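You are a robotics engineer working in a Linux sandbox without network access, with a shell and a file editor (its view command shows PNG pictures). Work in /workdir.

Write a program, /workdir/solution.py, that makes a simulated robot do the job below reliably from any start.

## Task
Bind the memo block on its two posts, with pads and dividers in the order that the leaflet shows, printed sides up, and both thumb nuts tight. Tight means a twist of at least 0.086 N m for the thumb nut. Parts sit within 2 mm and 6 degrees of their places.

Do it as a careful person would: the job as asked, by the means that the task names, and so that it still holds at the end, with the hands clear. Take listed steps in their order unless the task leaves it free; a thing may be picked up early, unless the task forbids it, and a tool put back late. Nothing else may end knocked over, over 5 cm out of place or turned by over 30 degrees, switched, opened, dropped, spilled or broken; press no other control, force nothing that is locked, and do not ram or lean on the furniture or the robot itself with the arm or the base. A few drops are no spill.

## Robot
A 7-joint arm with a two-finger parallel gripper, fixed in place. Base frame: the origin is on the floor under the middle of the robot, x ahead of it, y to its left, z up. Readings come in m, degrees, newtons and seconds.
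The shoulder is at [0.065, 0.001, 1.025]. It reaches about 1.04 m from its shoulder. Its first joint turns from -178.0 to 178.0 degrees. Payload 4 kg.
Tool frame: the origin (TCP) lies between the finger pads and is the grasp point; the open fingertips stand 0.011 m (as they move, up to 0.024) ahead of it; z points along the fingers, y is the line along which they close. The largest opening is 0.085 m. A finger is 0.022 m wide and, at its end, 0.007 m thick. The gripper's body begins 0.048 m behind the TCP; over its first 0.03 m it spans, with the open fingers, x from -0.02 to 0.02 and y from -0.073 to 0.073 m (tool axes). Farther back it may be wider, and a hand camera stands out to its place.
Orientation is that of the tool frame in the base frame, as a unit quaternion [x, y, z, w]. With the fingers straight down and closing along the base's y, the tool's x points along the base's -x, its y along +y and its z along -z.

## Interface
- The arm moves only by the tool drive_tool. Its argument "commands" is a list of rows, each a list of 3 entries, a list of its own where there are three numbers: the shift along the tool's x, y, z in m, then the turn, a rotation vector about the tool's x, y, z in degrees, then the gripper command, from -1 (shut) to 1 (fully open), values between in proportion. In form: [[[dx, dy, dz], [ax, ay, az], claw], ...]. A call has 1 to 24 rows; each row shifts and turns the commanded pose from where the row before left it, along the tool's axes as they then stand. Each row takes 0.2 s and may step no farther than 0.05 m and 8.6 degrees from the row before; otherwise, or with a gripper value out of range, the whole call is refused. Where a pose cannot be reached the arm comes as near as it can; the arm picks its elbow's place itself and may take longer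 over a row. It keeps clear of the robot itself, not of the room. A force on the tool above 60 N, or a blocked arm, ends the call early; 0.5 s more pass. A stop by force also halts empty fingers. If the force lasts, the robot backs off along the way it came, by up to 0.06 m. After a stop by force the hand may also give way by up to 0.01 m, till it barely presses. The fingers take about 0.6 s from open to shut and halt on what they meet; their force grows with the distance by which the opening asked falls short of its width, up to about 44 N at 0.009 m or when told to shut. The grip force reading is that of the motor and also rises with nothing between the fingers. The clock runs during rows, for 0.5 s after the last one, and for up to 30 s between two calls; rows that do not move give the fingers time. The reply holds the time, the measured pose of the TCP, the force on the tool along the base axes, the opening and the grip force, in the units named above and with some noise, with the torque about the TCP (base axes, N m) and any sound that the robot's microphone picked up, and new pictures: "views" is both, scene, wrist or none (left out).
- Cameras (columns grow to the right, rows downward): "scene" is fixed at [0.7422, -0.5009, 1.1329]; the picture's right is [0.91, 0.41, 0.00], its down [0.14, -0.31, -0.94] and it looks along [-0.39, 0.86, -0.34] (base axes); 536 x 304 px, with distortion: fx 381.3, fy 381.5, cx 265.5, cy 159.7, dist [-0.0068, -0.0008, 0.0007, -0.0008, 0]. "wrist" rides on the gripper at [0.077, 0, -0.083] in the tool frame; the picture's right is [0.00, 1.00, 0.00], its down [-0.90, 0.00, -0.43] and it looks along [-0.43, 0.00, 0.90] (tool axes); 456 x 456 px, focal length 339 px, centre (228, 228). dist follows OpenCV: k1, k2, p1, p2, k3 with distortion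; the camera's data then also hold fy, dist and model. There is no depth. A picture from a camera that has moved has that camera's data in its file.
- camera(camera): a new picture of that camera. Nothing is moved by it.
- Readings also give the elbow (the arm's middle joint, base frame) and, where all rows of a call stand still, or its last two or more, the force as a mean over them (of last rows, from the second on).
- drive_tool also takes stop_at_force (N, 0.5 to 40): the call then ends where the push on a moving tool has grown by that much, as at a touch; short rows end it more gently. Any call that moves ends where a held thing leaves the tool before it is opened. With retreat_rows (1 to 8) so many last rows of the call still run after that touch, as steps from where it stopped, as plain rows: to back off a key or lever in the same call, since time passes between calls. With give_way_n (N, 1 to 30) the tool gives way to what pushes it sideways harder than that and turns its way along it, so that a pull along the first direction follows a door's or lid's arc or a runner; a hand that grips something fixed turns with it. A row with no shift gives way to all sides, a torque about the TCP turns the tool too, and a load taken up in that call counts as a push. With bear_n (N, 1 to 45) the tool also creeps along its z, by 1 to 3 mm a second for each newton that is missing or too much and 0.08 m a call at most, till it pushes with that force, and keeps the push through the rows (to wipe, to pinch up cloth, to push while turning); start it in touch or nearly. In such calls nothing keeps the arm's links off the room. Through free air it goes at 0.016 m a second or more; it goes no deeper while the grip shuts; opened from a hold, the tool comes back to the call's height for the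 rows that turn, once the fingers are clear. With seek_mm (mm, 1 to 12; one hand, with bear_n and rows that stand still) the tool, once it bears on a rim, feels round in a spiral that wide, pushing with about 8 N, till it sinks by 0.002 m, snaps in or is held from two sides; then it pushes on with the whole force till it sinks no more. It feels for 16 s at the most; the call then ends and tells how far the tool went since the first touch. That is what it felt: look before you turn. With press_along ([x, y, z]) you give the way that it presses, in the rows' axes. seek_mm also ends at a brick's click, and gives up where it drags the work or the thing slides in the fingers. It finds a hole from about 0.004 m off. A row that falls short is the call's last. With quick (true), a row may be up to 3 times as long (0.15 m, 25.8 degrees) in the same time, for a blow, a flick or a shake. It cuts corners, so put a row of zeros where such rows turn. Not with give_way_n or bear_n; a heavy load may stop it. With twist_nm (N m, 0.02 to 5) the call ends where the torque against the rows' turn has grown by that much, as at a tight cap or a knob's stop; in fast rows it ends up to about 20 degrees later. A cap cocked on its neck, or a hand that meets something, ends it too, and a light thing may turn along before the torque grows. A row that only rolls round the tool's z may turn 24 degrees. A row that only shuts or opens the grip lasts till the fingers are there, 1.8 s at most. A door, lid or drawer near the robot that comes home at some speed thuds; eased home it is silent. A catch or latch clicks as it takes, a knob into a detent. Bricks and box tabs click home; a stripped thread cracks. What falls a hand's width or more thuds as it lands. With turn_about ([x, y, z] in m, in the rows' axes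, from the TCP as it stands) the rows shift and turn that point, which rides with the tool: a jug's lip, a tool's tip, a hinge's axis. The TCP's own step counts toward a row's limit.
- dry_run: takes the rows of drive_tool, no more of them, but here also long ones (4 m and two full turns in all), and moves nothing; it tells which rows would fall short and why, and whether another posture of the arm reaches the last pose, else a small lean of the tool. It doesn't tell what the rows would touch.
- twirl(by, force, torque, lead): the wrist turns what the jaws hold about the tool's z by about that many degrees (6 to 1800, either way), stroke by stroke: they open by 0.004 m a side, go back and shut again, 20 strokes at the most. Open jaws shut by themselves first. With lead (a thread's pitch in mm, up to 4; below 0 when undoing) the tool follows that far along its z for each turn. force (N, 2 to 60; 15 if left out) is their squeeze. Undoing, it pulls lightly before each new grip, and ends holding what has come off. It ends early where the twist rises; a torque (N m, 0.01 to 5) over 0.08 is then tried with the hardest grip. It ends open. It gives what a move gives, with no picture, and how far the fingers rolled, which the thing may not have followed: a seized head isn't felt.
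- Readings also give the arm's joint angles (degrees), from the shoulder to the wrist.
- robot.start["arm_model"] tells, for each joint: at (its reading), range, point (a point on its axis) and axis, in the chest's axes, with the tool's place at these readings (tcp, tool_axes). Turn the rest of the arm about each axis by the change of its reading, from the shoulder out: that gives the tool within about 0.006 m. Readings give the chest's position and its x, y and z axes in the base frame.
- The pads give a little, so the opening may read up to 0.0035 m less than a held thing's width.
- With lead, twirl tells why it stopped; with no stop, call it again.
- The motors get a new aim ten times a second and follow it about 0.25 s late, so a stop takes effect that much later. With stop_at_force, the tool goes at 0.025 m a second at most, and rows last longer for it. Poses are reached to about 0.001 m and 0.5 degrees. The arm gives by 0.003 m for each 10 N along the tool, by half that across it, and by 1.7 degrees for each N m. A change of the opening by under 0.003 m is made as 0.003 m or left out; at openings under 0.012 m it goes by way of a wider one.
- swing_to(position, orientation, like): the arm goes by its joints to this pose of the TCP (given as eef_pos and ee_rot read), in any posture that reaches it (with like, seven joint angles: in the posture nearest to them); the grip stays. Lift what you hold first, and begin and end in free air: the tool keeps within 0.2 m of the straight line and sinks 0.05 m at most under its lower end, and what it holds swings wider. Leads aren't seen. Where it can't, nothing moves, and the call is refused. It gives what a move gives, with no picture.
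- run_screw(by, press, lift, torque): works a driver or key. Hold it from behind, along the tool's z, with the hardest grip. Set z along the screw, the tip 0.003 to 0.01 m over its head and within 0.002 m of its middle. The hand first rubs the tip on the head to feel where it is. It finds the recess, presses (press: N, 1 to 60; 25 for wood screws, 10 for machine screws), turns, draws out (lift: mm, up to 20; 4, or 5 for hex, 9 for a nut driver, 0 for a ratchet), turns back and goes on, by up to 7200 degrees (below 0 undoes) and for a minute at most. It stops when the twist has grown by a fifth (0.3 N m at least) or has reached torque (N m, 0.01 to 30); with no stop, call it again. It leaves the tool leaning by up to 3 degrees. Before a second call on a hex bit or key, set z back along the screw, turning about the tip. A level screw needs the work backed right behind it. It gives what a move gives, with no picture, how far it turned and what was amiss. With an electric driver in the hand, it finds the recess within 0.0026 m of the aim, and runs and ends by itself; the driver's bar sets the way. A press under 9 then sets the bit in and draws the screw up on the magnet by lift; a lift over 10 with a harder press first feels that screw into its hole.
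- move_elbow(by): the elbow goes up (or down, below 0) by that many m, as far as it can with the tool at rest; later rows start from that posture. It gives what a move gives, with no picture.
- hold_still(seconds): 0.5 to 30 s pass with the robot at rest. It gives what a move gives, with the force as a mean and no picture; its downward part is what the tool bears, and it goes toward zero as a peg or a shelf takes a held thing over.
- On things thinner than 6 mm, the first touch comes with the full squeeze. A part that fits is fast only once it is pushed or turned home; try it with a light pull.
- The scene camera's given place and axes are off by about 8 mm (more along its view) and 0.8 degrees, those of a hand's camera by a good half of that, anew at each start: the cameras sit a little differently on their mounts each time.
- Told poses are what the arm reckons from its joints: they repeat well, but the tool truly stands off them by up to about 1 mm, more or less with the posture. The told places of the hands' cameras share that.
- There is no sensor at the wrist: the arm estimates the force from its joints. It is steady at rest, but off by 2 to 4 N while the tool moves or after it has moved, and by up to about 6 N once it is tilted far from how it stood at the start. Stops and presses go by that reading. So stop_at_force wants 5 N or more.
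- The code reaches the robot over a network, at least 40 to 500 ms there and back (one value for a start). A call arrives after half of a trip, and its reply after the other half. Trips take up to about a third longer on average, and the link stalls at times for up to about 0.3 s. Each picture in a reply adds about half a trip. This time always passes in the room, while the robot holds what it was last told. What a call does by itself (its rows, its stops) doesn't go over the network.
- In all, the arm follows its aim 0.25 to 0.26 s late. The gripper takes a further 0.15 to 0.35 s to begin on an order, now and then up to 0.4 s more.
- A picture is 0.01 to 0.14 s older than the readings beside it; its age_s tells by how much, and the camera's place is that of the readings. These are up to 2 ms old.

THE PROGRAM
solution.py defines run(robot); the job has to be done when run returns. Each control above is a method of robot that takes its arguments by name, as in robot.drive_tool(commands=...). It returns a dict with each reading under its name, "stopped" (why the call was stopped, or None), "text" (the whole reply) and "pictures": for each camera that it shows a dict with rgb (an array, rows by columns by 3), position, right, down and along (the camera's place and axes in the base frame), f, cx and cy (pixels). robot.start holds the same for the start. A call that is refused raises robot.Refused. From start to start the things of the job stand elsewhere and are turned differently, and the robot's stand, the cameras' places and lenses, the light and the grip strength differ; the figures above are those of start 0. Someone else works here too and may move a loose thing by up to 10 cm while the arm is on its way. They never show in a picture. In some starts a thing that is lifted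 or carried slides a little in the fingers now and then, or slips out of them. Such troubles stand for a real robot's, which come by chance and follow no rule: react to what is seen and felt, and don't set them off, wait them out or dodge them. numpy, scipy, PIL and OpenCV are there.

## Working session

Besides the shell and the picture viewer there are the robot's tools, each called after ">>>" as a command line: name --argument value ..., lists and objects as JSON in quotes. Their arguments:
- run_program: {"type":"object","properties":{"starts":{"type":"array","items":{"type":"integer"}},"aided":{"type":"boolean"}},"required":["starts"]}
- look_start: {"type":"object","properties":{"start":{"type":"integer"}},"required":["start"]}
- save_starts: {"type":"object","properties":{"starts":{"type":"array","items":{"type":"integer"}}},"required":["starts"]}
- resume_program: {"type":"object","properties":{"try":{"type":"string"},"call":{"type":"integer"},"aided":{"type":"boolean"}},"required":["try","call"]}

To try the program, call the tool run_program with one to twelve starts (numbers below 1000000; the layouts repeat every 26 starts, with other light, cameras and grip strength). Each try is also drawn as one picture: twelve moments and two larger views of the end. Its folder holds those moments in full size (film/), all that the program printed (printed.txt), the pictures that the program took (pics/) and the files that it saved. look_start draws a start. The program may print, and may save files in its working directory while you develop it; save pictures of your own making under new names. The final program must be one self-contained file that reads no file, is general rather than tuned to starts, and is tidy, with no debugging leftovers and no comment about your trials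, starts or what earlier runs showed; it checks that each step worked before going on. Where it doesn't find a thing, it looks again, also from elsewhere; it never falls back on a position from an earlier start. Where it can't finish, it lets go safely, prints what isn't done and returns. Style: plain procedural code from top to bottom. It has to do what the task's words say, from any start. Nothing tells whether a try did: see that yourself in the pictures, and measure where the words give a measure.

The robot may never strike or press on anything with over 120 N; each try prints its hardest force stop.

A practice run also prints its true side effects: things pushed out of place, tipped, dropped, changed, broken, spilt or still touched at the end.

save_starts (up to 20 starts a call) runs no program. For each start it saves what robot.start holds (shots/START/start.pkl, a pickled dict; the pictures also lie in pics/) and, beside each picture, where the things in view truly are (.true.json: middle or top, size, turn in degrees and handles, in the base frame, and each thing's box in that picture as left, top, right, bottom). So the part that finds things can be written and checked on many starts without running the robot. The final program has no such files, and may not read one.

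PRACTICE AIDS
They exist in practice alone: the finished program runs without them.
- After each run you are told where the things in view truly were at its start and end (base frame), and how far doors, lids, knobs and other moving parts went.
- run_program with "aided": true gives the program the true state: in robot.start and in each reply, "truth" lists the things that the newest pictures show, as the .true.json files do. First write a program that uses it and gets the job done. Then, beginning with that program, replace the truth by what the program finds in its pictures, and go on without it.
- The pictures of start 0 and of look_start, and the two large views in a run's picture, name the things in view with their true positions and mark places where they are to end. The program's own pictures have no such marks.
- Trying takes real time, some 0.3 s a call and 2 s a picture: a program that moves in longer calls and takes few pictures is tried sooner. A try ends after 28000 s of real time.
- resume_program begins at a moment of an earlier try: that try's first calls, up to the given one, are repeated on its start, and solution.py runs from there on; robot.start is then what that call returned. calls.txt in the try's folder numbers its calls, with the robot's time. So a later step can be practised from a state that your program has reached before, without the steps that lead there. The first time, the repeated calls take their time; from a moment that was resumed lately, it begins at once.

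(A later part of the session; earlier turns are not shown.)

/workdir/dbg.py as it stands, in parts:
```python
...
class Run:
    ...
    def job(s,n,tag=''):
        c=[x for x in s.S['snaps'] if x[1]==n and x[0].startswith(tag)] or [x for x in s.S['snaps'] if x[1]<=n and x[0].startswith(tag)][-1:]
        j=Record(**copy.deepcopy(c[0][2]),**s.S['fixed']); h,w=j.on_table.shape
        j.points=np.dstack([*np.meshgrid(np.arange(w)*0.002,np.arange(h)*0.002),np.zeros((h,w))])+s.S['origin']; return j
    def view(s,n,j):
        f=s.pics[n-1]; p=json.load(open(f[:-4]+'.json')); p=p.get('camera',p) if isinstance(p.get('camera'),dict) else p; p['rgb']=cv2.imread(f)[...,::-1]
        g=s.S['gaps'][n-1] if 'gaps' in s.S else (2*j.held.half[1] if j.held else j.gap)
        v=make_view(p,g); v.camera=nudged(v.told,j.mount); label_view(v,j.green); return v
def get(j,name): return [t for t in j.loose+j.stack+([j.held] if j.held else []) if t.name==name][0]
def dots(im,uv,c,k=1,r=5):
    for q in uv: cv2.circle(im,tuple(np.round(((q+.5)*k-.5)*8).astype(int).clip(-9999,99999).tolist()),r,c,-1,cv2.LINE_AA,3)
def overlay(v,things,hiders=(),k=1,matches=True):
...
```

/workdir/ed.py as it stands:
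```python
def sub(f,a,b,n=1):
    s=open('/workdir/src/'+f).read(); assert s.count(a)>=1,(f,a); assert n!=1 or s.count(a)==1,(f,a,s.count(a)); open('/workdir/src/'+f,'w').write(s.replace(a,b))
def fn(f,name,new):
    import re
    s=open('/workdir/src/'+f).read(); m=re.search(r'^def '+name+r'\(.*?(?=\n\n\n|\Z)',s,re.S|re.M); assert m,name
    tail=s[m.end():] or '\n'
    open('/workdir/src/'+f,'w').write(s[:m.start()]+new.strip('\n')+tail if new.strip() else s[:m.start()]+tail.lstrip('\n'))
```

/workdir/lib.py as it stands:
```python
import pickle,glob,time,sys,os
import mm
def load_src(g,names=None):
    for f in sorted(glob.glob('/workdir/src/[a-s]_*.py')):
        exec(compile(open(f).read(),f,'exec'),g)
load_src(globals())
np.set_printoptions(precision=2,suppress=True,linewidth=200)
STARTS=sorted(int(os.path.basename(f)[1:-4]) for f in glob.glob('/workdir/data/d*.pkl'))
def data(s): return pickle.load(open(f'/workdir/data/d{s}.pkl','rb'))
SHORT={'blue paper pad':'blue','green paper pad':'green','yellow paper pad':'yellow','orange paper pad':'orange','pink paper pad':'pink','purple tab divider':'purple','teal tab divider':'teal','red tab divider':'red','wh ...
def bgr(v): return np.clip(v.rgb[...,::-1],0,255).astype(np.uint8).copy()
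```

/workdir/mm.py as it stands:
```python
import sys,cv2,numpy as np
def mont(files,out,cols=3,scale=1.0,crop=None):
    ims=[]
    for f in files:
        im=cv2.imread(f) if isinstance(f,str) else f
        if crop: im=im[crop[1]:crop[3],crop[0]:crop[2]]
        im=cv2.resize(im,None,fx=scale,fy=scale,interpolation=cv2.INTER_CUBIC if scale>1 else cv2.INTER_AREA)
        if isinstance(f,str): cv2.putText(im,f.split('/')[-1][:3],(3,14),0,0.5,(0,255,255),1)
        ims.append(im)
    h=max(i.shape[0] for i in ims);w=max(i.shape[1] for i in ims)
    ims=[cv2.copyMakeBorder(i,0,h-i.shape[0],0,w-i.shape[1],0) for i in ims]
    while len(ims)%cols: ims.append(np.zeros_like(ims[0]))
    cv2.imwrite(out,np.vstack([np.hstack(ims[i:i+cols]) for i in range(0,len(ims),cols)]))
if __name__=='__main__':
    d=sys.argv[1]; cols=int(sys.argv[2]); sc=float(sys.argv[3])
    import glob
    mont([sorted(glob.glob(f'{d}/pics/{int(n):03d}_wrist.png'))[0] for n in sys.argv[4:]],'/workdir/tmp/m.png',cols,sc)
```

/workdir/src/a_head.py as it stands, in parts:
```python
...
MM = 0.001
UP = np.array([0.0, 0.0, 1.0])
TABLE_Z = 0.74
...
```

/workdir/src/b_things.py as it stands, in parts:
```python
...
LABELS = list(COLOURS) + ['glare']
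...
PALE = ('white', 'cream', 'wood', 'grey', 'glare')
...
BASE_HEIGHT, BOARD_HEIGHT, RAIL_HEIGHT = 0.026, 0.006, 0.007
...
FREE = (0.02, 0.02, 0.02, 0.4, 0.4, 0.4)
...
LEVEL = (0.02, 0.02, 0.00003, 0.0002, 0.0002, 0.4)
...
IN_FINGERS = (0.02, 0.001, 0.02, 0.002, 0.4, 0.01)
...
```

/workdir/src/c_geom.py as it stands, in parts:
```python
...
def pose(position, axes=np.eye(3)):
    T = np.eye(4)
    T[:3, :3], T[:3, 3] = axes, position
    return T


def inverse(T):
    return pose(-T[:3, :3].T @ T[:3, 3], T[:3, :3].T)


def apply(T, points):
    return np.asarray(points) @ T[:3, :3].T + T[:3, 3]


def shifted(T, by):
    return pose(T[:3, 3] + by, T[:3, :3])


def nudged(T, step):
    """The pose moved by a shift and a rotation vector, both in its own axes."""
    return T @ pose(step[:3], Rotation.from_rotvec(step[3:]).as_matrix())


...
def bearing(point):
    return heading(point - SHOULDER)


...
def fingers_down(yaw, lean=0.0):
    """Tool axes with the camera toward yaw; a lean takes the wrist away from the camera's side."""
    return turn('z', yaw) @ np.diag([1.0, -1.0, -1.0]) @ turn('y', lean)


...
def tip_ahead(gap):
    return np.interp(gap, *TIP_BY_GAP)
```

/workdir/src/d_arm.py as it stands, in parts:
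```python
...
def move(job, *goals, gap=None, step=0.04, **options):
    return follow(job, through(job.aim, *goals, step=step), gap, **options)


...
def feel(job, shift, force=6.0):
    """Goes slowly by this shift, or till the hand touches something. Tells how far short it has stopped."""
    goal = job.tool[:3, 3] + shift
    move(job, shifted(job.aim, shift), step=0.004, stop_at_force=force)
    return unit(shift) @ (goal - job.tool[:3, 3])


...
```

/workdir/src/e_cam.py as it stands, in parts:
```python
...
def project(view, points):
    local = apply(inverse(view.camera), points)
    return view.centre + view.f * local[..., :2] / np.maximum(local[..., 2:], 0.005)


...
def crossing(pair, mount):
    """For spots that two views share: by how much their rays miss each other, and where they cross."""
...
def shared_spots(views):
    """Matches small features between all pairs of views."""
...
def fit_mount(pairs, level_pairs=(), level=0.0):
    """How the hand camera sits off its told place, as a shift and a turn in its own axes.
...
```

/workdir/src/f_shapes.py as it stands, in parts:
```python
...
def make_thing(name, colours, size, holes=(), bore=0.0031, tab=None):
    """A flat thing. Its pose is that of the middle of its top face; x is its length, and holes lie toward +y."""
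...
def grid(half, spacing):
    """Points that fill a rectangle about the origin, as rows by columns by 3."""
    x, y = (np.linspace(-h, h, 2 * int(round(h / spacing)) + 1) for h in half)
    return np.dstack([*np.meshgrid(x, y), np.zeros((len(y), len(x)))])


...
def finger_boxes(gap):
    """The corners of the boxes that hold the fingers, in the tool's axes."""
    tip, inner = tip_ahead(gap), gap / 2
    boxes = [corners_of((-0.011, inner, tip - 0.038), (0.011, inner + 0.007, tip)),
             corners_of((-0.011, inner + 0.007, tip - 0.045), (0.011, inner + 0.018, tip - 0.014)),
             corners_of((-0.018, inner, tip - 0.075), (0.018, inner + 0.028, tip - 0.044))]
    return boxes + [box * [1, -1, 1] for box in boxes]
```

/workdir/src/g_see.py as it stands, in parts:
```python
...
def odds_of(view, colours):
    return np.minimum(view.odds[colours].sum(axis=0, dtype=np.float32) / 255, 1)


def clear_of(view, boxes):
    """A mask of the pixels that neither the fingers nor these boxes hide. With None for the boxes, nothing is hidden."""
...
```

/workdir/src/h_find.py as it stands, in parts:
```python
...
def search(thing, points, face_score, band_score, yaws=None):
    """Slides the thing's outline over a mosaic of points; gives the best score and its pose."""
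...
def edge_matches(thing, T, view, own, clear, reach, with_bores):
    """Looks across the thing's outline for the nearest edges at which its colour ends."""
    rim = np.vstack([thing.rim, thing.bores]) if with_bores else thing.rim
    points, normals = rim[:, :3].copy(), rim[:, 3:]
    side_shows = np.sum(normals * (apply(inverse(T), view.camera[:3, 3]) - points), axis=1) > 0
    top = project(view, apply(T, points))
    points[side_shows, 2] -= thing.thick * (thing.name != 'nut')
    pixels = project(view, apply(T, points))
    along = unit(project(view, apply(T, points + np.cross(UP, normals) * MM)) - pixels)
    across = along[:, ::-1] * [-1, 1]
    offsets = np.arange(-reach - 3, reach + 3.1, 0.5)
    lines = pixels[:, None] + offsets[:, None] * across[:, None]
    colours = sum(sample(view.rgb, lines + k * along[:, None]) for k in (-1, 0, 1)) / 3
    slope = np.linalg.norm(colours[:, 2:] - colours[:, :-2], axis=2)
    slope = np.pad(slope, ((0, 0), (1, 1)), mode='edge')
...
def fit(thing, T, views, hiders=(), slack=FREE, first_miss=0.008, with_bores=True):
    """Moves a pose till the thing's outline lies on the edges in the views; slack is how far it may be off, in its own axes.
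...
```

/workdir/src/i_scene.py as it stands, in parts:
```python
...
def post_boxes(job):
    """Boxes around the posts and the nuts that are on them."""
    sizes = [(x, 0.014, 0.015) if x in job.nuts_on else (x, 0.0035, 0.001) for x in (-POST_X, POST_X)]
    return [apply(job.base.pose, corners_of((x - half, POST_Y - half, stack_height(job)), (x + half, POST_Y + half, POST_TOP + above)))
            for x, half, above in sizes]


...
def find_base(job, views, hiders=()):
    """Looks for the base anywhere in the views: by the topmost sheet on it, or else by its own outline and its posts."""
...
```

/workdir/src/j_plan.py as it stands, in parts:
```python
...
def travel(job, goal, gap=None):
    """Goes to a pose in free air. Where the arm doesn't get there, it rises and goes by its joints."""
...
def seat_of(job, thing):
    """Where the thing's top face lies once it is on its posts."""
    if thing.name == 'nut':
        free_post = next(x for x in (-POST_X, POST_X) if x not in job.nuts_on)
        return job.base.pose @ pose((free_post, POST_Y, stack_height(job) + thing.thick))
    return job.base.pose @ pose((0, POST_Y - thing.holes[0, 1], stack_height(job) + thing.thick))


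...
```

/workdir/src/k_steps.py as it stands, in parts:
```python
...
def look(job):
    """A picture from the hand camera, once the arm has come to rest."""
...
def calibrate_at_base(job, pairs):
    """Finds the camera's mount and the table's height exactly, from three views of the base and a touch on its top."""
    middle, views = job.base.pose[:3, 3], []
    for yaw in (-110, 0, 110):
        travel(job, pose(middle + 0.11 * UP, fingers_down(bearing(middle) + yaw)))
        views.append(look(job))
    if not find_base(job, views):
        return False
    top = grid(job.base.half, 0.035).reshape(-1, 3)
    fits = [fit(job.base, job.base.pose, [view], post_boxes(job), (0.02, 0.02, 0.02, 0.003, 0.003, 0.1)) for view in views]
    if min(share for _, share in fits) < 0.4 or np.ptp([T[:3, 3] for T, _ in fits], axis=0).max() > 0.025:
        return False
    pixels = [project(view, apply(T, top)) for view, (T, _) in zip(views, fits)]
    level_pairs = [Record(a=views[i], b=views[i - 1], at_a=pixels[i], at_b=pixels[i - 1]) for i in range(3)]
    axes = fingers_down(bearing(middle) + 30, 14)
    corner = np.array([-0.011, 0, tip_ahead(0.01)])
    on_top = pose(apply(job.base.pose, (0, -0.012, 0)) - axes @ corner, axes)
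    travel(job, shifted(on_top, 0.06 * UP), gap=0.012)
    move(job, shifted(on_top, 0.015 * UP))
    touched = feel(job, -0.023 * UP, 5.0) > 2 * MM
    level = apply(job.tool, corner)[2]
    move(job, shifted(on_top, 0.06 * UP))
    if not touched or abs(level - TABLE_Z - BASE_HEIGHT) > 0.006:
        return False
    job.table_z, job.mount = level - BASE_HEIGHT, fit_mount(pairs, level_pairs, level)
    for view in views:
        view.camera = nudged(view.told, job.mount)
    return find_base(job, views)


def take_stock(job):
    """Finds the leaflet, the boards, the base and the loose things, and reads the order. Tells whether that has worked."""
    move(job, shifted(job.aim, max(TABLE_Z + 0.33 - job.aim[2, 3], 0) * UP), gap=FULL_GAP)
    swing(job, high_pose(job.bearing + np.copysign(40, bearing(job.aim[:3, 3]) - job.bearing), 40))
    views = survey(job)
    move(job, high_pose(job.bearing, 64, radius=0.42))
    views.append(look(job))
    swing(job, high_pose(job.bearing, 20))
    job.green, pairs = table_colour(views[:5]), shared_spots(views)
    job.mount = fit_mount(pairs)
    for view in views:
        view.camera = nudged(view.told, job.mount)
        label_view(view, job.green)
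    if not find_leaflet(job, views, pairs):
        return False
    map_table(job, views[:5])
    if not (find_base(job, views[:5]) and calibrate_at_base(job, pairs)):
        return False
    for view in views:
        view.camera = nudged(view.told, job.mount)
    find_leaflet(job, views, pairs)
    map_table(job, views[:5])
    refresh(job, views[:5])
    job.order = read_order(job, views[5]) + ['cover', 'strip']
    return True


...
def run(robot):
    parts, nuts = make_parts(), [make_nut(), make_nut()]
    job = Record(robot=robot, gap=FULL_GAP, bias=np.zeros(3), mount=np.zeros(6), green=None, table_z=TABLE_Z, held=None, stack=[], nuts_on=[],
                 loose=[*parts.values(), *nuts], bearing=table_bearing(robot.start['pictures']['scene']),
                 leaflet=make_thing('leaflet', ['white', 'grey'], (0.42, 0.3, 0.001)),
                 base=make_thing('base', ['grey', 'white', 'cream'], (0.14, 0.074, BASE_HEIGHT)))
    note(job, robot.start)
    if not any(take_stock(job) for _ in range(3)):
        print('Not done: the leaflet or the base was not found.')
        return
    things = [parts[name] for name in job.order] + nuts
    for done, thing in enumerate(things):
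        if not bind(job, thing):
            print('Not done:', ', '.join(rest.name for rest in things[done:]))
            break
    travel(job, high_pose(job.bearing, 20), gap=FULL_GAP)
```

View /workdir/tmp/m.png

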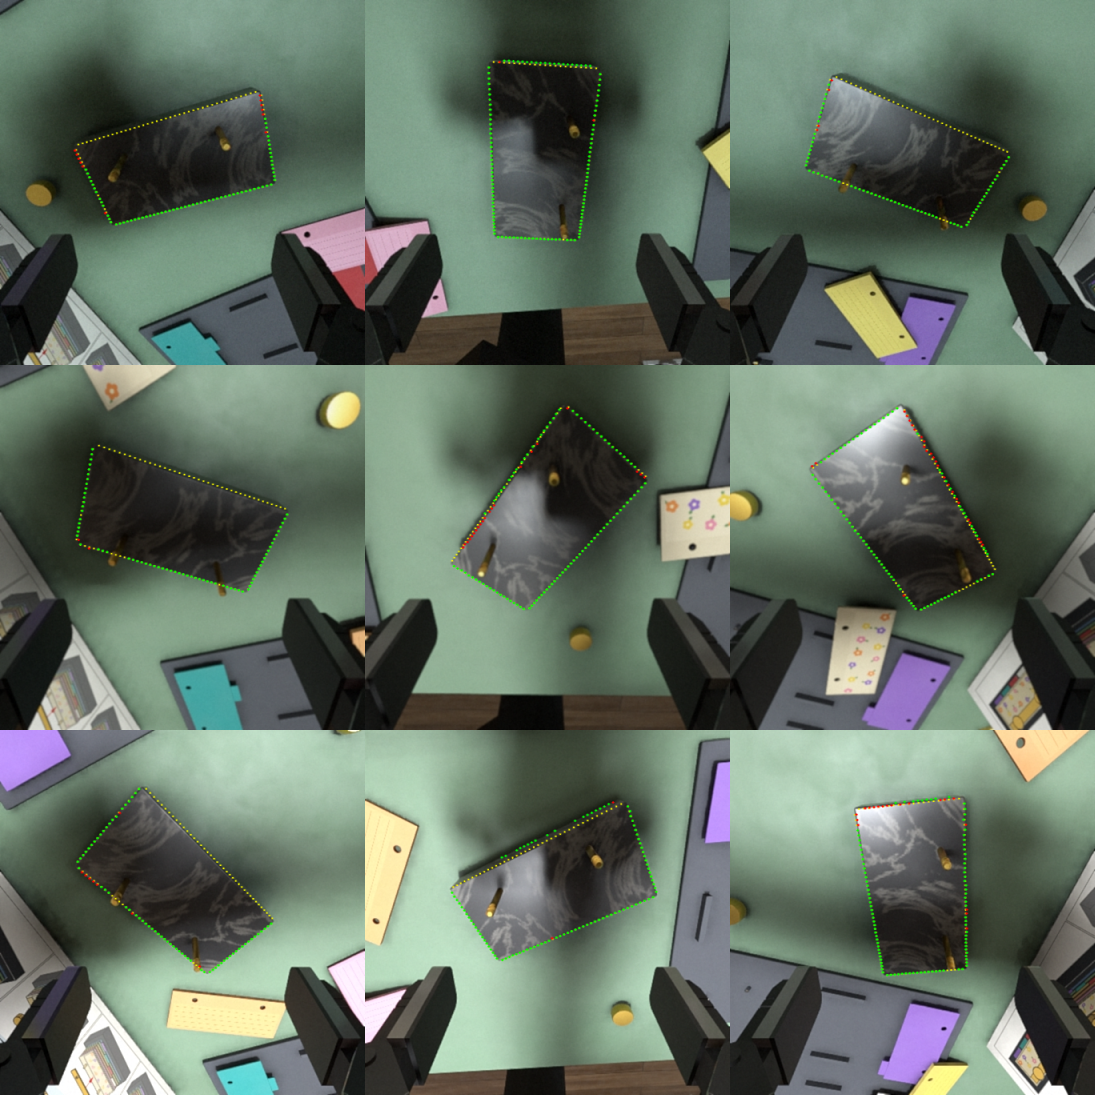

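```bash
cd /workdir && for d in 021_start104 021_start107 021_start108 022_start105 022_start118 022_start123 022_start129; do echo $d; grep "calibrate_at_base.*True" runs/$d/log.txt | cut -c38-170; grep is_seated runs/$d/log.txt | sed 's/.*dz\([-0-9.]*\).*/\1/' | tr '\n' ' '; echo;  grep refit_held runs/$d/log.txt | sed 's/.*m (\([-0-9.]*\) \([-0-9.]*\).*/\2/' | uniq | head -14| tr '\n' ' '; echo; done; sed -n 10,32p runs/022_start118/log.txt | cut -c1-150
```

```text
021_start104
> True mount [ 0.54 -3.22 -0.41] [-0.4   0.16  0.59] table 740.3 base (394.2 421.1 766.2 y117.8 t0.0)
-0.3 0.2 -0.3 -0.3 -0.1 -0.8 -0.4 -0.7 -0.5 2.9 25.5 
-0.2 -0.1 -0.2 0.3 0.4 -0.2 -0.1 
021_start107
> True mount [1.63 0.23 5.68] [-0.03  0.13 -0.17] table 740.5 base (359.0 461.6 766.5 y-14.6 t0.0)
0.5 0.0 0.7 0.3 1.0 0.5 0.6 0.2 0.1 0.1 8.0 
-0.3 -0.5 -0.3 -0.4 -0.3 -0.4 -0.2 -0.3 -0.4 -0.3 -0.4 -0.3 -0.4 -0.2 
021_start108
> True mount [ 0.59 -4.44  5.17] [-0.07  0.26  0.31] table 739.9 base (383.7 405.4 765.8 y120.0 t0.0)
-0.8 -1.2 0.3 
0.1 -0.2 -0.0 -0.2 
022_start105
> True mount [ 3.1  -0.57 -0.91] [-0.04  0.1  -0.12] table 740.4 base (453.1 470.1 766.4 y84.0 t0.0)
0.5 -0.2 0.1 -0.7 0.4 -1.0 
0.0 0.4 0.2 0.3 0.2 0.1 0.0 0.1 -0.0 0.1 
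022_start118
> True mount [ 1.03  0.14 -1.86] [-0.14  0.28 -0.27] table 740.0 base (594.0 427.5 766.0 y-46.4 t0.0)
-1.7 -1.8 -1.6 -1.7 -1.8 -1.7 -1.6 -1.7 -1.3 -2.1 -1.4 -1.8 -1.4 -1.6 -1.6 -1.7 -2.2 -2.5 
-0.7 -0.8 -0.7 -0.8 -0.7 -0.6 -0.8 -0.7 -0.8 -0.6 -0.7 -0.8 -0.7 -0.6 
022_start123
> True mount [ 1.54 -4.27  0.34] [-0.1   0.46  0.31] table 740.2 base (410.7 363.4 766.2 y-75.1 t0.0)
0.7 0.6 
-0.4 -0.3 
022_start129
> True mount [-2.4  -0.14  0.99] [-0.36  0.57 -0.19] table 739.7 base (470.7 457.4 765.7 y-19.2 t0.0)
-0.4 -1.4 -0.9 -0.6 -0.3 -0.6 -1.4 
-0.0 -0.1 -0.0 -0.1 -0.2 -0.1 
   64 v9    find_base [  ] -> True (594.0 427.5 766.0 y-46.4 t0.0)
   64 v9    calibrate_at_base [   ] -> True mount [ 1.03  0.14 -1.86] [-0.14  0.28 -0.27] table 740.0 base (594.0 427.5 766.0 y-46.4 t0.0)
   64 v9   take_stock -> True 
   64 v9   pick_up blue True
   76 v10   best_grasp blue -> plan(spin0 lean14 shift-12 depth4.8 cost1.1 roll0 direct) (467.1 485.4 744.0 y50.2 t0.0) sh0.96
   82 v11   best_grasp blue -> plan(spin0 lean14 shift-12 depth3.9 cost1.2 roll0 direct) (467.4 486.4 744.0 y50.3 t0.0) sh0.98
   90 v11   feel  -> 0.37m  z763.2
   96 v12   refit_held  -> 1.96m (6.4 -0.7 22.9 y-0.1 t14.5) gap52.0 F20 sh0.51 0.95
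   96 v12  pick_up -> True gap52.0 F20
   96 v12  thread_on
   96 v12   hover_over_posts
  101 v13    refit_held  -> 3.22m (6.1 -0.8 24.1 y-0.0 t17.8) gap52.0 F20 sh0.43 0.88
  101 v13    refit_base  -> True (592.3 427.0 766.0 y-46.8 t0.0)
  105 v14    refit_held  -> 0.00m (6.1 -0.8 24.1 y-0.0 t17.8) gap52.0 F20 sh0.90 0.92
  105 v14   hover_over_posts -> (584.1 437.4 837.5 y-46.9 t17.8) 
  121 v14   ease_down (584.1 437.4 837.5 y-46.9 t17.8) -> 10.17m of 10.5 miss [ 0.09 -0.16  0.09 -0.16] F[0.1, 0.0, 1.4]
  122 v15   refit_held  -> 2.18m (6.2 -0.8 23.4 y0.0 t15.4) gap52.0 F20 sh0.58 0.92
  124 v15   hover_over_posts
  127 v16    refit_held  -> 0.00m (6.2 -0.8 23.4 y0.0 t15.4) gap52.0 F20 sh0.87 0.87
  127 v16    refit_base  -> True (591.9 426.9 766.0 y-46.2 t0.0)
  131 v17    refit_held  -> 0.00m (6.2 -0.8 23.4 y0.0 t15.4) gap52.0 F20 sh0.90 0.90
  131 v17   hover_over_posts -> (584.3 436.5 837.4 y-46.3 t15.4) 
  148 v17   ease_down (584.3 436.5 837.4 y-46.3 t15.4) -> 7.83m of 10.5 miss [-0.03 -0.55 -0.31 -0.82] F[0.3, 0.0, 2.7]
```

```bash
cd /workdir && cat > tmp/cal.py <<'E'
from dbg import *
import mm,re
import lib
def recal(name,top_only,sift=False,verbose=True):
  r=Run(name)
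  L=open(r.d+'/log.txt').read(); m=re.search(r'v(\d+) +calibrate_at_base.*?-> (\w+).*table ([\d.]+)',L); n0=int(m[1])-9
  m2=re.search(r'v(\d+) +calibrate_at_base.*?-> True.*table ([\d.]+)',L)
  if m2: n0=int(m2[1])-9
  j=Record(**copy.deepcopy([x for x in r.S['snaps'] if x[1]==n0+9][0][2])); j.base.shades=[LABELS.index(c) for c in PALE]
  V=[r.view(n0+n,j) for n in range(1,10)]; pairs=shared_spots(V[:6]); m0=fit_mount(pairs); level=j.table_z+BASE_HEIGHT
  if top_only: j.base.thick=0
  views=V[6:]; mount=m0; top=grid(j.base.half,0.035).reshape(-1,3)
  for it in range(2):
    for v in views: v.camera=nudged(v.told,mount)
    fits=[fit(j.base,j.base.pose,[v],post_boxes(j),(0.02,0.02,0.02,0.003,0.003,0.1)) for v in views]
    px=[project(v,apply(T,top)) for v,(T,_) in zip(views,fits)]
    lp=[Record(a=views[i],b=views[i-1],at_a=px[i],at_b=px[i-1]) for i in range(3)]
    mount=fit_mount(pairs,lp,level)
    if verbose: print(name,'top' if top_only else 'bot',it,'sh',np.array([s for _,s in fits]),'z',np.array([T[2,3]-level for T,_ in fits])*1000,'mount',mount[:3]*1000,np.degrees(mount[3:]))
  return r,j,V,pairs,mount,fits
if __name__=='__main__':
  for name in '022_start118 022_start129 021_start104 021_start108 022_start116 022_start112'.split():
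    for t in (0,1): recal(name,t)
E
python3 - < tmp/cal.py
```

```text
022_start118 bot 0 sh [0.91 0.73 0.97] z [-4.05 -2.53 -3.01] mount [ 1.06  0.05 -1.81] [-0.17  0.28 -0.27]
022_start118 bot 1 sh [0.93 0.73 0.96] z [-5.   -3.21 -3.51] mount [ 0.9   0.07 -1.88] [-0.14  0.3  -0.26]
022_start118 top 0 sh [0.95 0.98 0.97] z [-3.01 -2.36 -2.67] mount [ 1.21  0.18 -1.73] [-0.18  0.26 -0.27]
022_start118 top 1 sh [0.88 0.97 0.95] z [-3.36 -2.98 -3.1 ] mount [ 1.09 -0.01 -1.68] [-0.21  0.27 -0.27]
022_start129 bot 0 sh [0.79 0.69 0.88] z [-1.55 -1.95 -2.8 ] mount [-2.39 -0.16  1.  ] [-0.37  0.57 -0.19]
022_start129 bot 1 sh [0.81 0.68 0.9 ] z [-1.32 -1.79 -2.56] mount [-2.39 -0.31  1.05] [-0.4   0.57 -0.19]
022_start129 top 0 sh [0.94 0.87 0.92] z [-2.41 -2.09 -3.34] mount [-2.27 -0.73  1.12] [-0.45  0.56 -0.18]
022_start129 top 1 sh [0.94 0.87 0.94] z [-2.32 -2.16 -3.27] mount [-2.3  -0.85  1.14] [-0.47  0.56 -0.18]
021_start104 bot 0 sh [0.78 0.68 0.64] z [-2.22 -1.77 -1.43] mount [ 0.57 -3.11 -0.5 ] [-0.36  0.15  0.59]
021_start104 bot 1 sh [0.86 0.68 0.64] z [-2.38 -1.77 -1.39] mount [ 0.58 -3.13 -0.51] [-0.36  0.15  0.59]
021_start104 top 0 sh [0.91 0.96 0.97] z [-2.66 -1.63 -2.29] mount [ 0.29 -3.37 -0.43] [-0.4   0.18  0.59]
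021_start104 top 1 sh [0.91 0.96 0.97] z [-2.68 -1.74 -2.4 ] mount [ 0.29 -3.47 -0.39] [-0.42  0.18  0.59]
021_start108 bot 0 sh [0.85 0.78 0.75] z [-3.19 -1.76 -1.48] mount [ 0.68 -4.58  5.15] [-0.11  0.25  0.31]
021_start108 bot 1 sh [0.9  0.77 0.7 ] z [-3.24 -1.82 -1.48] mount [ 0.62 -4.78  5.2 ] [-0.15  0.25  0.3 ]
021_start108 top 0 sh [0.92 0.93 0.9 ] z [-3.2  -1.63 -2.13] mount [ 0.43 -4.94  5.29] [-0.19  0.26  0.3 ]
021_start108 top 1 sh [0.93 0.94 0.9 ] z [-3.23 -1.82 -2.2 ] mount [ 0.43 -5.06  5.31] [-0.21  0.26  0.3 ]
022_start116 bot 0 sh [0.57 0.81 0.93] z [ 0.22 -0.3  -1.81] mount [-1.86 -1.1   0.27] [ 0.11 -0.17 -0.16]
022_start116 bot 1 sh [0.62 0.81 0.92] z [-0.06 -0.52 -2.09] mount [-1.77 -1.03  0.27] [ 0.11 -0.18 -0.16]
022_start116 top 0 sh [0.95 0.84 0.97] z [-0.26 -0.43 -1.43] mount [-1.75 -1.57  0.31] [ 0.05 -0.17 -0.15]
022_start116 top 1 sh [0.97 0.83 0.97] z [-0.65 -0.82 -1.95] mount [-1.69 -1.57  0.32] [ 0.05 -0.18 -0.15]
022_start112 bot 0 sh [0.61 0.99 0.62] z [-2.52 -1.63 -2.02] mount [3.08 0.05 1.25] [-0.08  0.26  0.06]
022_start112 bot 1 sh [0.61 0.98 0.62] z [-2.35 -1.41 -1.83] mount [ 3.07 -0.01  1.26] [-0.08  0.26  0.06]
022_start112 top 0 sh [0.86 0.97 0.96] z [-4.21 -0.79 -2.89] mount [ 3.35 -0.1   1.29] [-0.1   0.24  0.07]
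022_start112 top 1 sh [0.84 0.96 0.97] z [-4.04 -0.71 -2.7 ] mount [ 3.36 -0.1   1.29] [-0.1   0.24  0.07]
```

```bash
cd /workdir && cat > tmp/a.py <<'E'
import sys; sys.path.insert(0,'tmp')
from cal import *
for name in '022_start118 022_start129 021_start104 021_start107 021_start108 022_start105 022_start123'.split():
    r,j,V,pairs,mount,fits=recal(name,1,verbose=False); f0=V[0].f; c0=V[0].centre.copy()
    near=shared_spots(V[6:])
    def mis(x,P):
        for v in V: v.f=f0*(1+x[6]); v.centre=c0+(x[7:9]*300 if len(x)>7 else 0)
        return np.concatenate([crossing(p,x[:6])[0] for p in P]+[x[:3]/20,x[3:6]/40])/MM
    for n in (6,7,9):
        x=np.r_[mount,0,0,0][:max(n,7)]
        for tol in (1,.3):
            res=least_squares(lambda y:mis(np.r_[y,0] if n==6 else y,pairs+near),x[:n],loss='cauchy',f_scale=tol,x_scale=.01); x=res.x
        print(name,f0,n,'N',len(res.fun),sum(len(p.at_a) for p in near),'cost%.1f'%res.cost,x[:3]*1000,np.degrees(x[3:6]),x[6:7]*100,x[7:]*300)
E
python3 - < tmp/a.py
```

```text
022_start118 339.2 6 N 743 100 cost41.0 [ 1.33  2.37 -1.22] [-0.13  0.24 -0.29] [] []
022_start118 339.2 7 N 743 100 cost40.3 [1.26 4.83 7.46] [-0.2   0.23 -0.3 ] [-1.62] []
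022_start118 339.2 9 N 743 100 cost39.6 [0.57 8.04 6.28] [-0.31  0.13 -0.26] [-1.4] [-1.8  1.8]
022_start129 339.2 6 N 672 85 cost35.8 [-2.46 -0.77  0.74] [-0.31  0.58 -0.19] [] []
022_start129 339.2 7 N 672 85 cost35.8 [-2.42 -0.41  2.36] [-0.32  0.58 -0.18] [-0.33] []
022_start129 339.2 9 N 672 85 cost35.6 [-2.32  2.75  3.2 ] [-0.41  0.57 -0.18] [-0.47] [-0.04  1.52]
021_start104 339.2 6 N 754 79 cost42.2 [ 0.59 -3.03 -0.61] [-0.3   0.16  0.59] [] []
021_start104 339.2 7 N 754 79 cost42.2 [ 0.58 -3.21 -1.16] [-0.31  0.16  0.59] [0.13] []
021_start104 339.2 9 N 754 79 cost42.0 [ 0.51 -1.27 -1.33] [-0.35  0.15  0.59] [0.19] [-0.17  1.14]
021_start107 339.2 6 N 625 48 cost39.6 [1.63 1.02 6.45] [-0.32  0.12 -0.17] [] []
021_start107 339.2 7 N 625 48 cost39.6 [1.65 0.92 5.63] [-0.33  0.12 -0.17] [0.19] []
021_start107 339.2 9 N 625 48 cost39.6 [1.65 1.43 5.73] [-0.33  0.13 -0.17] [0.16] [0.09 0.27]
021_start108 339.2 6 N 989 80 cost50.7 [ 0.68 -4.92  4.93] [-0.05  0.25  0.3 ] [] []
021_start108 339.2 7 N 989 80 cost50.7 [ 0.68 -4.96  4.64] [-0.04  0.25  0.3 ] [0.06] []
021_start108 339.2 9 N 989 80 cost50.3 [ 0.46 -2.02  6.02] [-0.18  0.23  0.32] [-0.18] [-0.47  1.42]
022_start105 339.2 6 N 871 35 cost55.7 [ 3.01 -0.54 -0.97] [-0.02  0.1  -0.12] [] []
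022_start105 339.2 7 N 871 35 cost55.7 [ 3.02 -0.58 -1.26] [-0.02  0.1  -0.12] [0.06] []
022_start105 339.2 9 N 871 35 cost55.3 [ 2.41  0.7  -0.28] [-0.07  0.06 -0.08] [-0.1] [-1.18  0.51]
022_start123 339.2 6 N 667 55 cost41.6 [ 1.76 -5.6  -0.31] [0.08 0.42 0.3 ] [] []
022_start123 339.2 7 N 667 55 cost41.6 [ 1.74 -5.11  1.21] [0.12 0.42 0.3 ] [-0.38] []
022_start123 339.2 9 N 667 55 cost41.4 [ 1.77 -3.32  1.11] [0.09 0.45 0.3 ] [-0.34] [0.28 1.  ]
```

```bash
cd /workdir && cat > tmp/a.py <<'E'
import sys; sys.path.insert(0,'tmp')
from cal import *
r=Run('022_start118'); ims=[]
for n in (12,13,15):
    j=r.job(n,'refit_held'); v=r.view(n,j); t=j.held
    T,sh=fit(t,v.tool@j.grip,[v],None,IN_FINGERS,.005); F,sf=fit(t,T,[v],None,FREE,.003)
    for X,s in ((T,sh),(F,sf)):
        G=inverse(v.tool)@X; print(n,round(s,2),G[:3,3]*1000,Rotation.from_matrix(G[:3,:3]@np.diag([1,-1,-1])).as_rotvec(degrees=True))
    ims.append(overlay(v,[(t,T)],k=1.5,hiders=()))
mm.mont(ims,'tmp/m.png',3,.8)
# base size
for name in '022_start118 022_start129 021_start104 021_start107 021_start108 022_start105 022_start123 022_start116 022_start112'.split():
    r,j,V,pairs,mount,fits=recal(name,1,verbose=False); out=[]
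    for v in V[6:]:
        v.camera=nudged(v.told,mount); T,_=fit(j.base,j.base.pose,[v],post_boxes(j),LEVEL,.004)
        m=edge_matches(j.base,T,v,odds_of(v,j.base.colours+j.base.shades),clear_of(v,post_boxes(j)),4,False)
        uv=project(v,apply(T,m.points)); e=(m.target-np.sum(uv*m.across,1))*np.linalg.norm(v.camera[:3,3]-apply(T,m.points),axis=1)/v.f*1000
        P=m.points; md=lambda k:np.median(e[k])
        out.append((md(P[:,0]>.0699)+md(P[:,0]<-.0699),md(P[:,1]>.0369)+md(P[:,1]<-.0369)))
    print(name,np.array(out).T.ravel())
E
python3 - < tmp/a.py
```

```text
12 0.95 [ 6.36 -0.71 22.91] [ -0.31 -14.52  -0.1 ]
12 0.97 [ 6.36 -0.74 22.89] [ -0.59 -14.5   -0.14]
13 0.88 [ 6.11 -0.76 24.06] [ -0.33 -17.77  -0.09]
13 0.88 [ 6.1  -0.81 24.03] [ -0.82 -17.72  -0.17]
15 0.91 [ 6.21 -0.76 23.41] [ -0.35 -15.34  -0.01]
15 0.91 [ 6.21 -0.78 23.39] [ -0.64 -15.33  -0.05]
022_start118 [-1.64 -2.43 -1.63 -1.66 -0.71 -1.37]
022_start129 [-1.07 -1.42 -1.26 -1.28 -0.99 -0.83]
021_start104 [-0.98 -1.3  -1.01 -0.77 -0.43 -1.1 ]
021_start107 [-0.22 -0.82 -0.36 -0.95 -0.47 -0.35]
021_start108 [-2.36 -1.43 -1.32 -1.11 -0.38 -1.1 ]
022_start105 [-2.19 -0.93 -1.06  0.12 -0.24 -1.46]
022_start123 [-1.34 -0.67 -0.57 -0.28 -0.25 -1.11]
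022_start116 [-0.04 -0.47 -1.52 -0.69 -0.59 -0.51]
022_start112 [-1.72  0.38 -1.33 -1.6  -0.64 -1.14]
```

View /workdir/tmp/m.png

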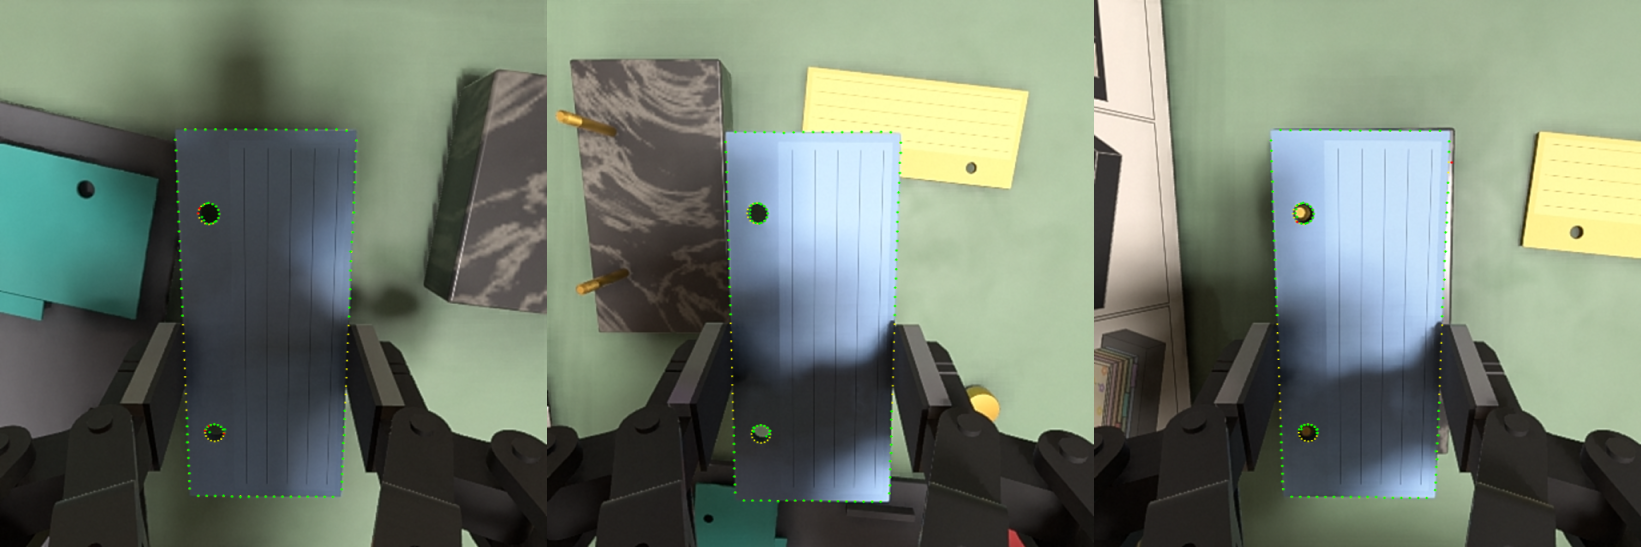

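```bash
cd /workdir && python3 - <<'E'
from ed import *
sub('h_find.py',"points[side_shows, 2] -= thing.thick * (thing.name != 'nut')","points[side_shows, 2] -= thing.thick * (thing.name not in ('nut', 'base'))")
sub('k_steps.py',"(0.14, 0.074, BASE_HEIGHT)","(0.1391, 0.0734, BASE_HEIGHT)")
fn('e_cam.py','fit_mount','''
def fit_mount(pairs, known_shift=()):
    """How the hand camera sits off its told place, as a shift and a turn in its own axes."""
    def misses(unknown):
        mount = np.r_[known_shift, unknown]
        return np.concatenate([crossing(pair, mount)[0] for pair in pairs] + [mount[:3] / 20, mount[3:] / 40]) / MM

    unknown = np.zeros(6 - len(known_shift))
    for tolerance in (4.0, 1.0, 0.3):
        unknown = least_squares(misses, unknown, loss='cauchy', f_scale=tolerance, x_scale=0.01).x
    return np.r_[known_shift, unknown]


def shift_to_agree(views, places, height):
    """The shift of the camera, in its own axes, after which the views put a spot at one place, and at this height."""
    slopes = np.vstack([np.c_[view.camera[:3, :3], -np.eye(3, 2)] for view in views])
    return np.linalg.lstsq(slopes, np.ravel(height * UP - np.array(places)), rcond=None)[0][:3]


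def remount(job, views, mount):
    job.mount = mount
    for view in views:
        view.camera = nudged(view.told, mount)
''')
fn('k_steps.py','calibrate_at_base','''
def touch_base(job):
    """The height of the base's top, by a touch with the fingertips, or None if it isn't where it should be."""
    axes, corner = fingers_down(bearing(job.base.pose[:3, 3]) + 30, 14), np.array([-0.011, 0, tip_ahead(0.01)])
    on_top = pose(apply(job.base.pose, (0, -0.012, 0)) - axes @ corner, axes)
    travel(job, shifted(on_top, 0.06 * UP), gap=0.012)
    move(job, shifted(on_top, 0.015 * UP))
    touched = feel(job, -0.023 * UP, 5.0) > 2 * MM
    level = apply(job.tool, corner)[2]
    move(job, shifted(on_top, 0.06 * UP))
    return level if touched and abs(level - TABLE_Z - BASE_HEIGHT) < 0.006 else None


def calibrate_at_base(job, pairs):
    """Finds the camera's mount and the table's height exactly, from three views of the base and a touch on its top."""
    middle, views, slack = job.base.pose[:3, 3], [], (0.02, 0.02, 0.02, 0.003, 0.003, 0.1)
    for yaw in (-110, 0, 110):
        travel(job, pose(middle + 0.11 * UP, fingers_down(bearing(middle) + yaw)))
        views.append(look(job))
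    found = [job.base.pose for view in views if find_base(job, [view])]
    if len(found) < 3 or np.ptp(found, axis=0)[:3, 3].max() > 0.02:
        return False
    level = touch_base(job)
    if level is None:
        return False
    job.table_z = level - BASE_HEIGHT
    for _ in range(3):
        found = [fit(job.base, T, [view], (), slack)[0] for T, view in zip(found, views)]
        shift = shift_to_agree(views, [T[:3, 3] for T in found], level)
        found = [shifted(T, view.camera[:3, :3] @ shift) for T, view in zip(found, views)]
        remount(job, views, fit_mount(pairs, job.mount[:3] + shift))
    return find_base(job, views)
''')
sub('k_steps.py','''    job.mount = fit_mount(pairs)
    for view in views:
        view.camera = nudged(view.told, job.mount)
        label_view''','''    remount(job, views, fit_mount(pairs))
    for view in views:
        label_view''')
sub('k_steps.py','''    for view in views:
        view.camera = nudged(view.told, job.mount)
    find_leaflet''','''    remount(job, views, job.mount)
    find_leaflet''')
E
cat > tmp/a.py <<'E'
from dbg import *
import re
for name in '022_start118 022_start129 021_start104 021_start107 021_start108 022_start105 022_start123'.split():
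    r=Run(name); L=open(r.d+'/log.txt').read(); n0=int(re.search(r'v(\d+) +calibrate_at_base.*?-> True',L)[1])-9
    j=r.job(n0+9); old=j.mount.copy(); j.base=make_thing('base', ['grey', 'white', 'cream'], (0.1391, 0.0734, BASE_HEIGHT)); j.base.pose=r.job(n0+9).base.pose
    V=[r.view(n0+n,j) for n in range(1,10)]; pairs=shared_spots(V[:6]); views=V[6:]; remount(j,V,fit_mount(pairs)); level=j.table_z+BASE_HEIGHT
    found=[j.base.pose for v in views if find_base(j,[v])]; slack=(0.02, 0.02, 0.02, 0.003, 0.003, 0.1)
    for _ in range(3):
        fits=[fit(j.base, T, [view], (), slack) for T, view in zip(found, views)]; found=[f[0] for f in fits]
        shift = shift_to_agree(views, [T[:3, 3] for T in found], level)
        found = [shifted(T, view.camera[:3, :3] @ shift) for T, view in zip(found, views)]
        remount(j, views, fit_mount(pairs, j.mount[:3] + shift))
    dz=[];hy=[]
    for tag,n,_ in r.S['snaps']:
        if tag.startswith('is_seated') and len(dz)<4:
            k=r.job(n,'is_seated'); p=get(k,tag.split()[1]); k.mount=j.mount; v=r.view(n+1,k); seat=seat_of(k,p); dz.append((fit(p,seat,[v],post_boxes(k),FREE,with_bores=False)[0]-seat)[2,3]*1000)
        if tag.startswith('refit_held') and len(hy)<12:
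            k=r.job(n,'refit_held'); k.mount=j.mount; v=r.view(n,k); hy.append((inverse(v.tool)@fit(k.held,v.tool@k.grip,[v],None,IN_FINGERS,.005)[0])[1,3]*1000)
    print(name,len(found),np.array([f[1] for f in fits]),'old',old[:3]*1000,'new',j.mount[:3]*1000,np.degrees(j.mount[3:]),'dz',np.array(dz),'y %.2f'%np.mean(hy),'spread',np.ptp(found,axis=0)[:3,3]*1000)
E
python3 - < tmp/a.py
```

```text
022_start118 3 [0.93 0.97 1.  ] old [ 1.03  0.14 -1.86] new [ 0.99  3.98 -4.03] [ 0.86  0.33 -0.25] dz [1.17 1.02 1.26 1.12] y -0.67 spread [0.39 0.47 1.11]
022_start129 3 [0.9  0.87 0.94] old [-2.4  -0.14  0.99] new [-2.45  2.16 -0.6 ] [ 0.33  0.6  -0.18] dz [1.55 0.56 1.09 1.37] y -0.06 spread [0.3  0.36 1.87]
021_start104 3 [0.85 0.92 0.96] old [ 0.54 -3.22 -0.41] new [ 0.08 -1.02 -1.74] [0.26 0.21 0.57] dz [1.37 1.83 1.33 1.37] y -0.50 spread [0.29 0.31 1.57]
021_start107 3 [0.89 0.87 0.97] old [1.63 0.23 5.68] new [1.7  0.11 6.03] [-0.23  0.12 -0.17] dz [ 0.1  -0.37  0.36 -0.09] y -0.28 spread [0.33 0.4  0.7 ]
021_start108 3 [0.87 0.9  0.93] old [ 0.59 -4.44  5.17] new [ 0.27 -1.89  3.67] [0.7  0.3  0.32] dz [1.09 0.63 2.12] y -0.30 spread [0.45 0.4  1.9 ]
022_start105 3 [0.93 0.94 0.83] old [ 3.1  -0.57 -0.91] new [ 3.45  3.15 -3.67] [ 1.15  0.13 -0.09] dz [3.79 3.19 3.42 2.57] y 0.55 spread [1.39 1.75 3.94]
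022_start123 3 [0.96 0.94 0.91] old [ 1.54 -4.27  0.34] new [ 1.46 -3.58 -0.24] [0.19 0.47 0.32] dz [1.32 1.25] y -0.41 spread [0.51 0.41 1.24]
```

```bash
cd /workdir && cat > tmp/a.py <<'E'
from dbg import *
import re,mm
ims=[]
for name,n in (('022_start118',8),('021_start104',7),('021_start107',3),('022_start105',9)):
    r=Run(name); j=r.job(9); v=r.view(n,j); k=4
    im=cv2.resize((255*(bgr(v)/255.)**.6).astype(np.uint8),None,fx=k,fy=k,interpolation=cv2.INTER_CUBIC)
    for b in finger_boxes(v.gap)[::3]: dots(im,project(v,apply(v.tool,b)),(0,255,255),k,14)
    ims.append(np.hstack([im[260*k:410*k,20*k:150*k],im[260*k:410*k,310*k:440*k]])); print(v.gap,r.S['gaps'][:9])
mm.mont(ims,'tmp/m.png',2,.75)
E
python3 - < tmp/a.py
```

```text
0.0852 [0.0852, 0.0852, 0.0852, 0.0852, 0.0852, 0.0852, 0.0852, 0.0852, 0.0852]
0.0851 [0.0851, 0.0851, 0.0851, 0.0851, 0.0851, 0.0851, 0.0851, 0.0851, 0.0851]
0.0851 [0.0851, 0.0851, 0.0851, 0.0851, 0.0851, 0.0851, 0.0851, 0.0851, 0.0851]
0.0853 [0.0853, 0.0853, 0.0853, 0.0853, 0.0853, 0.0853, 0.0853, 0.0853, 0.0853]
```

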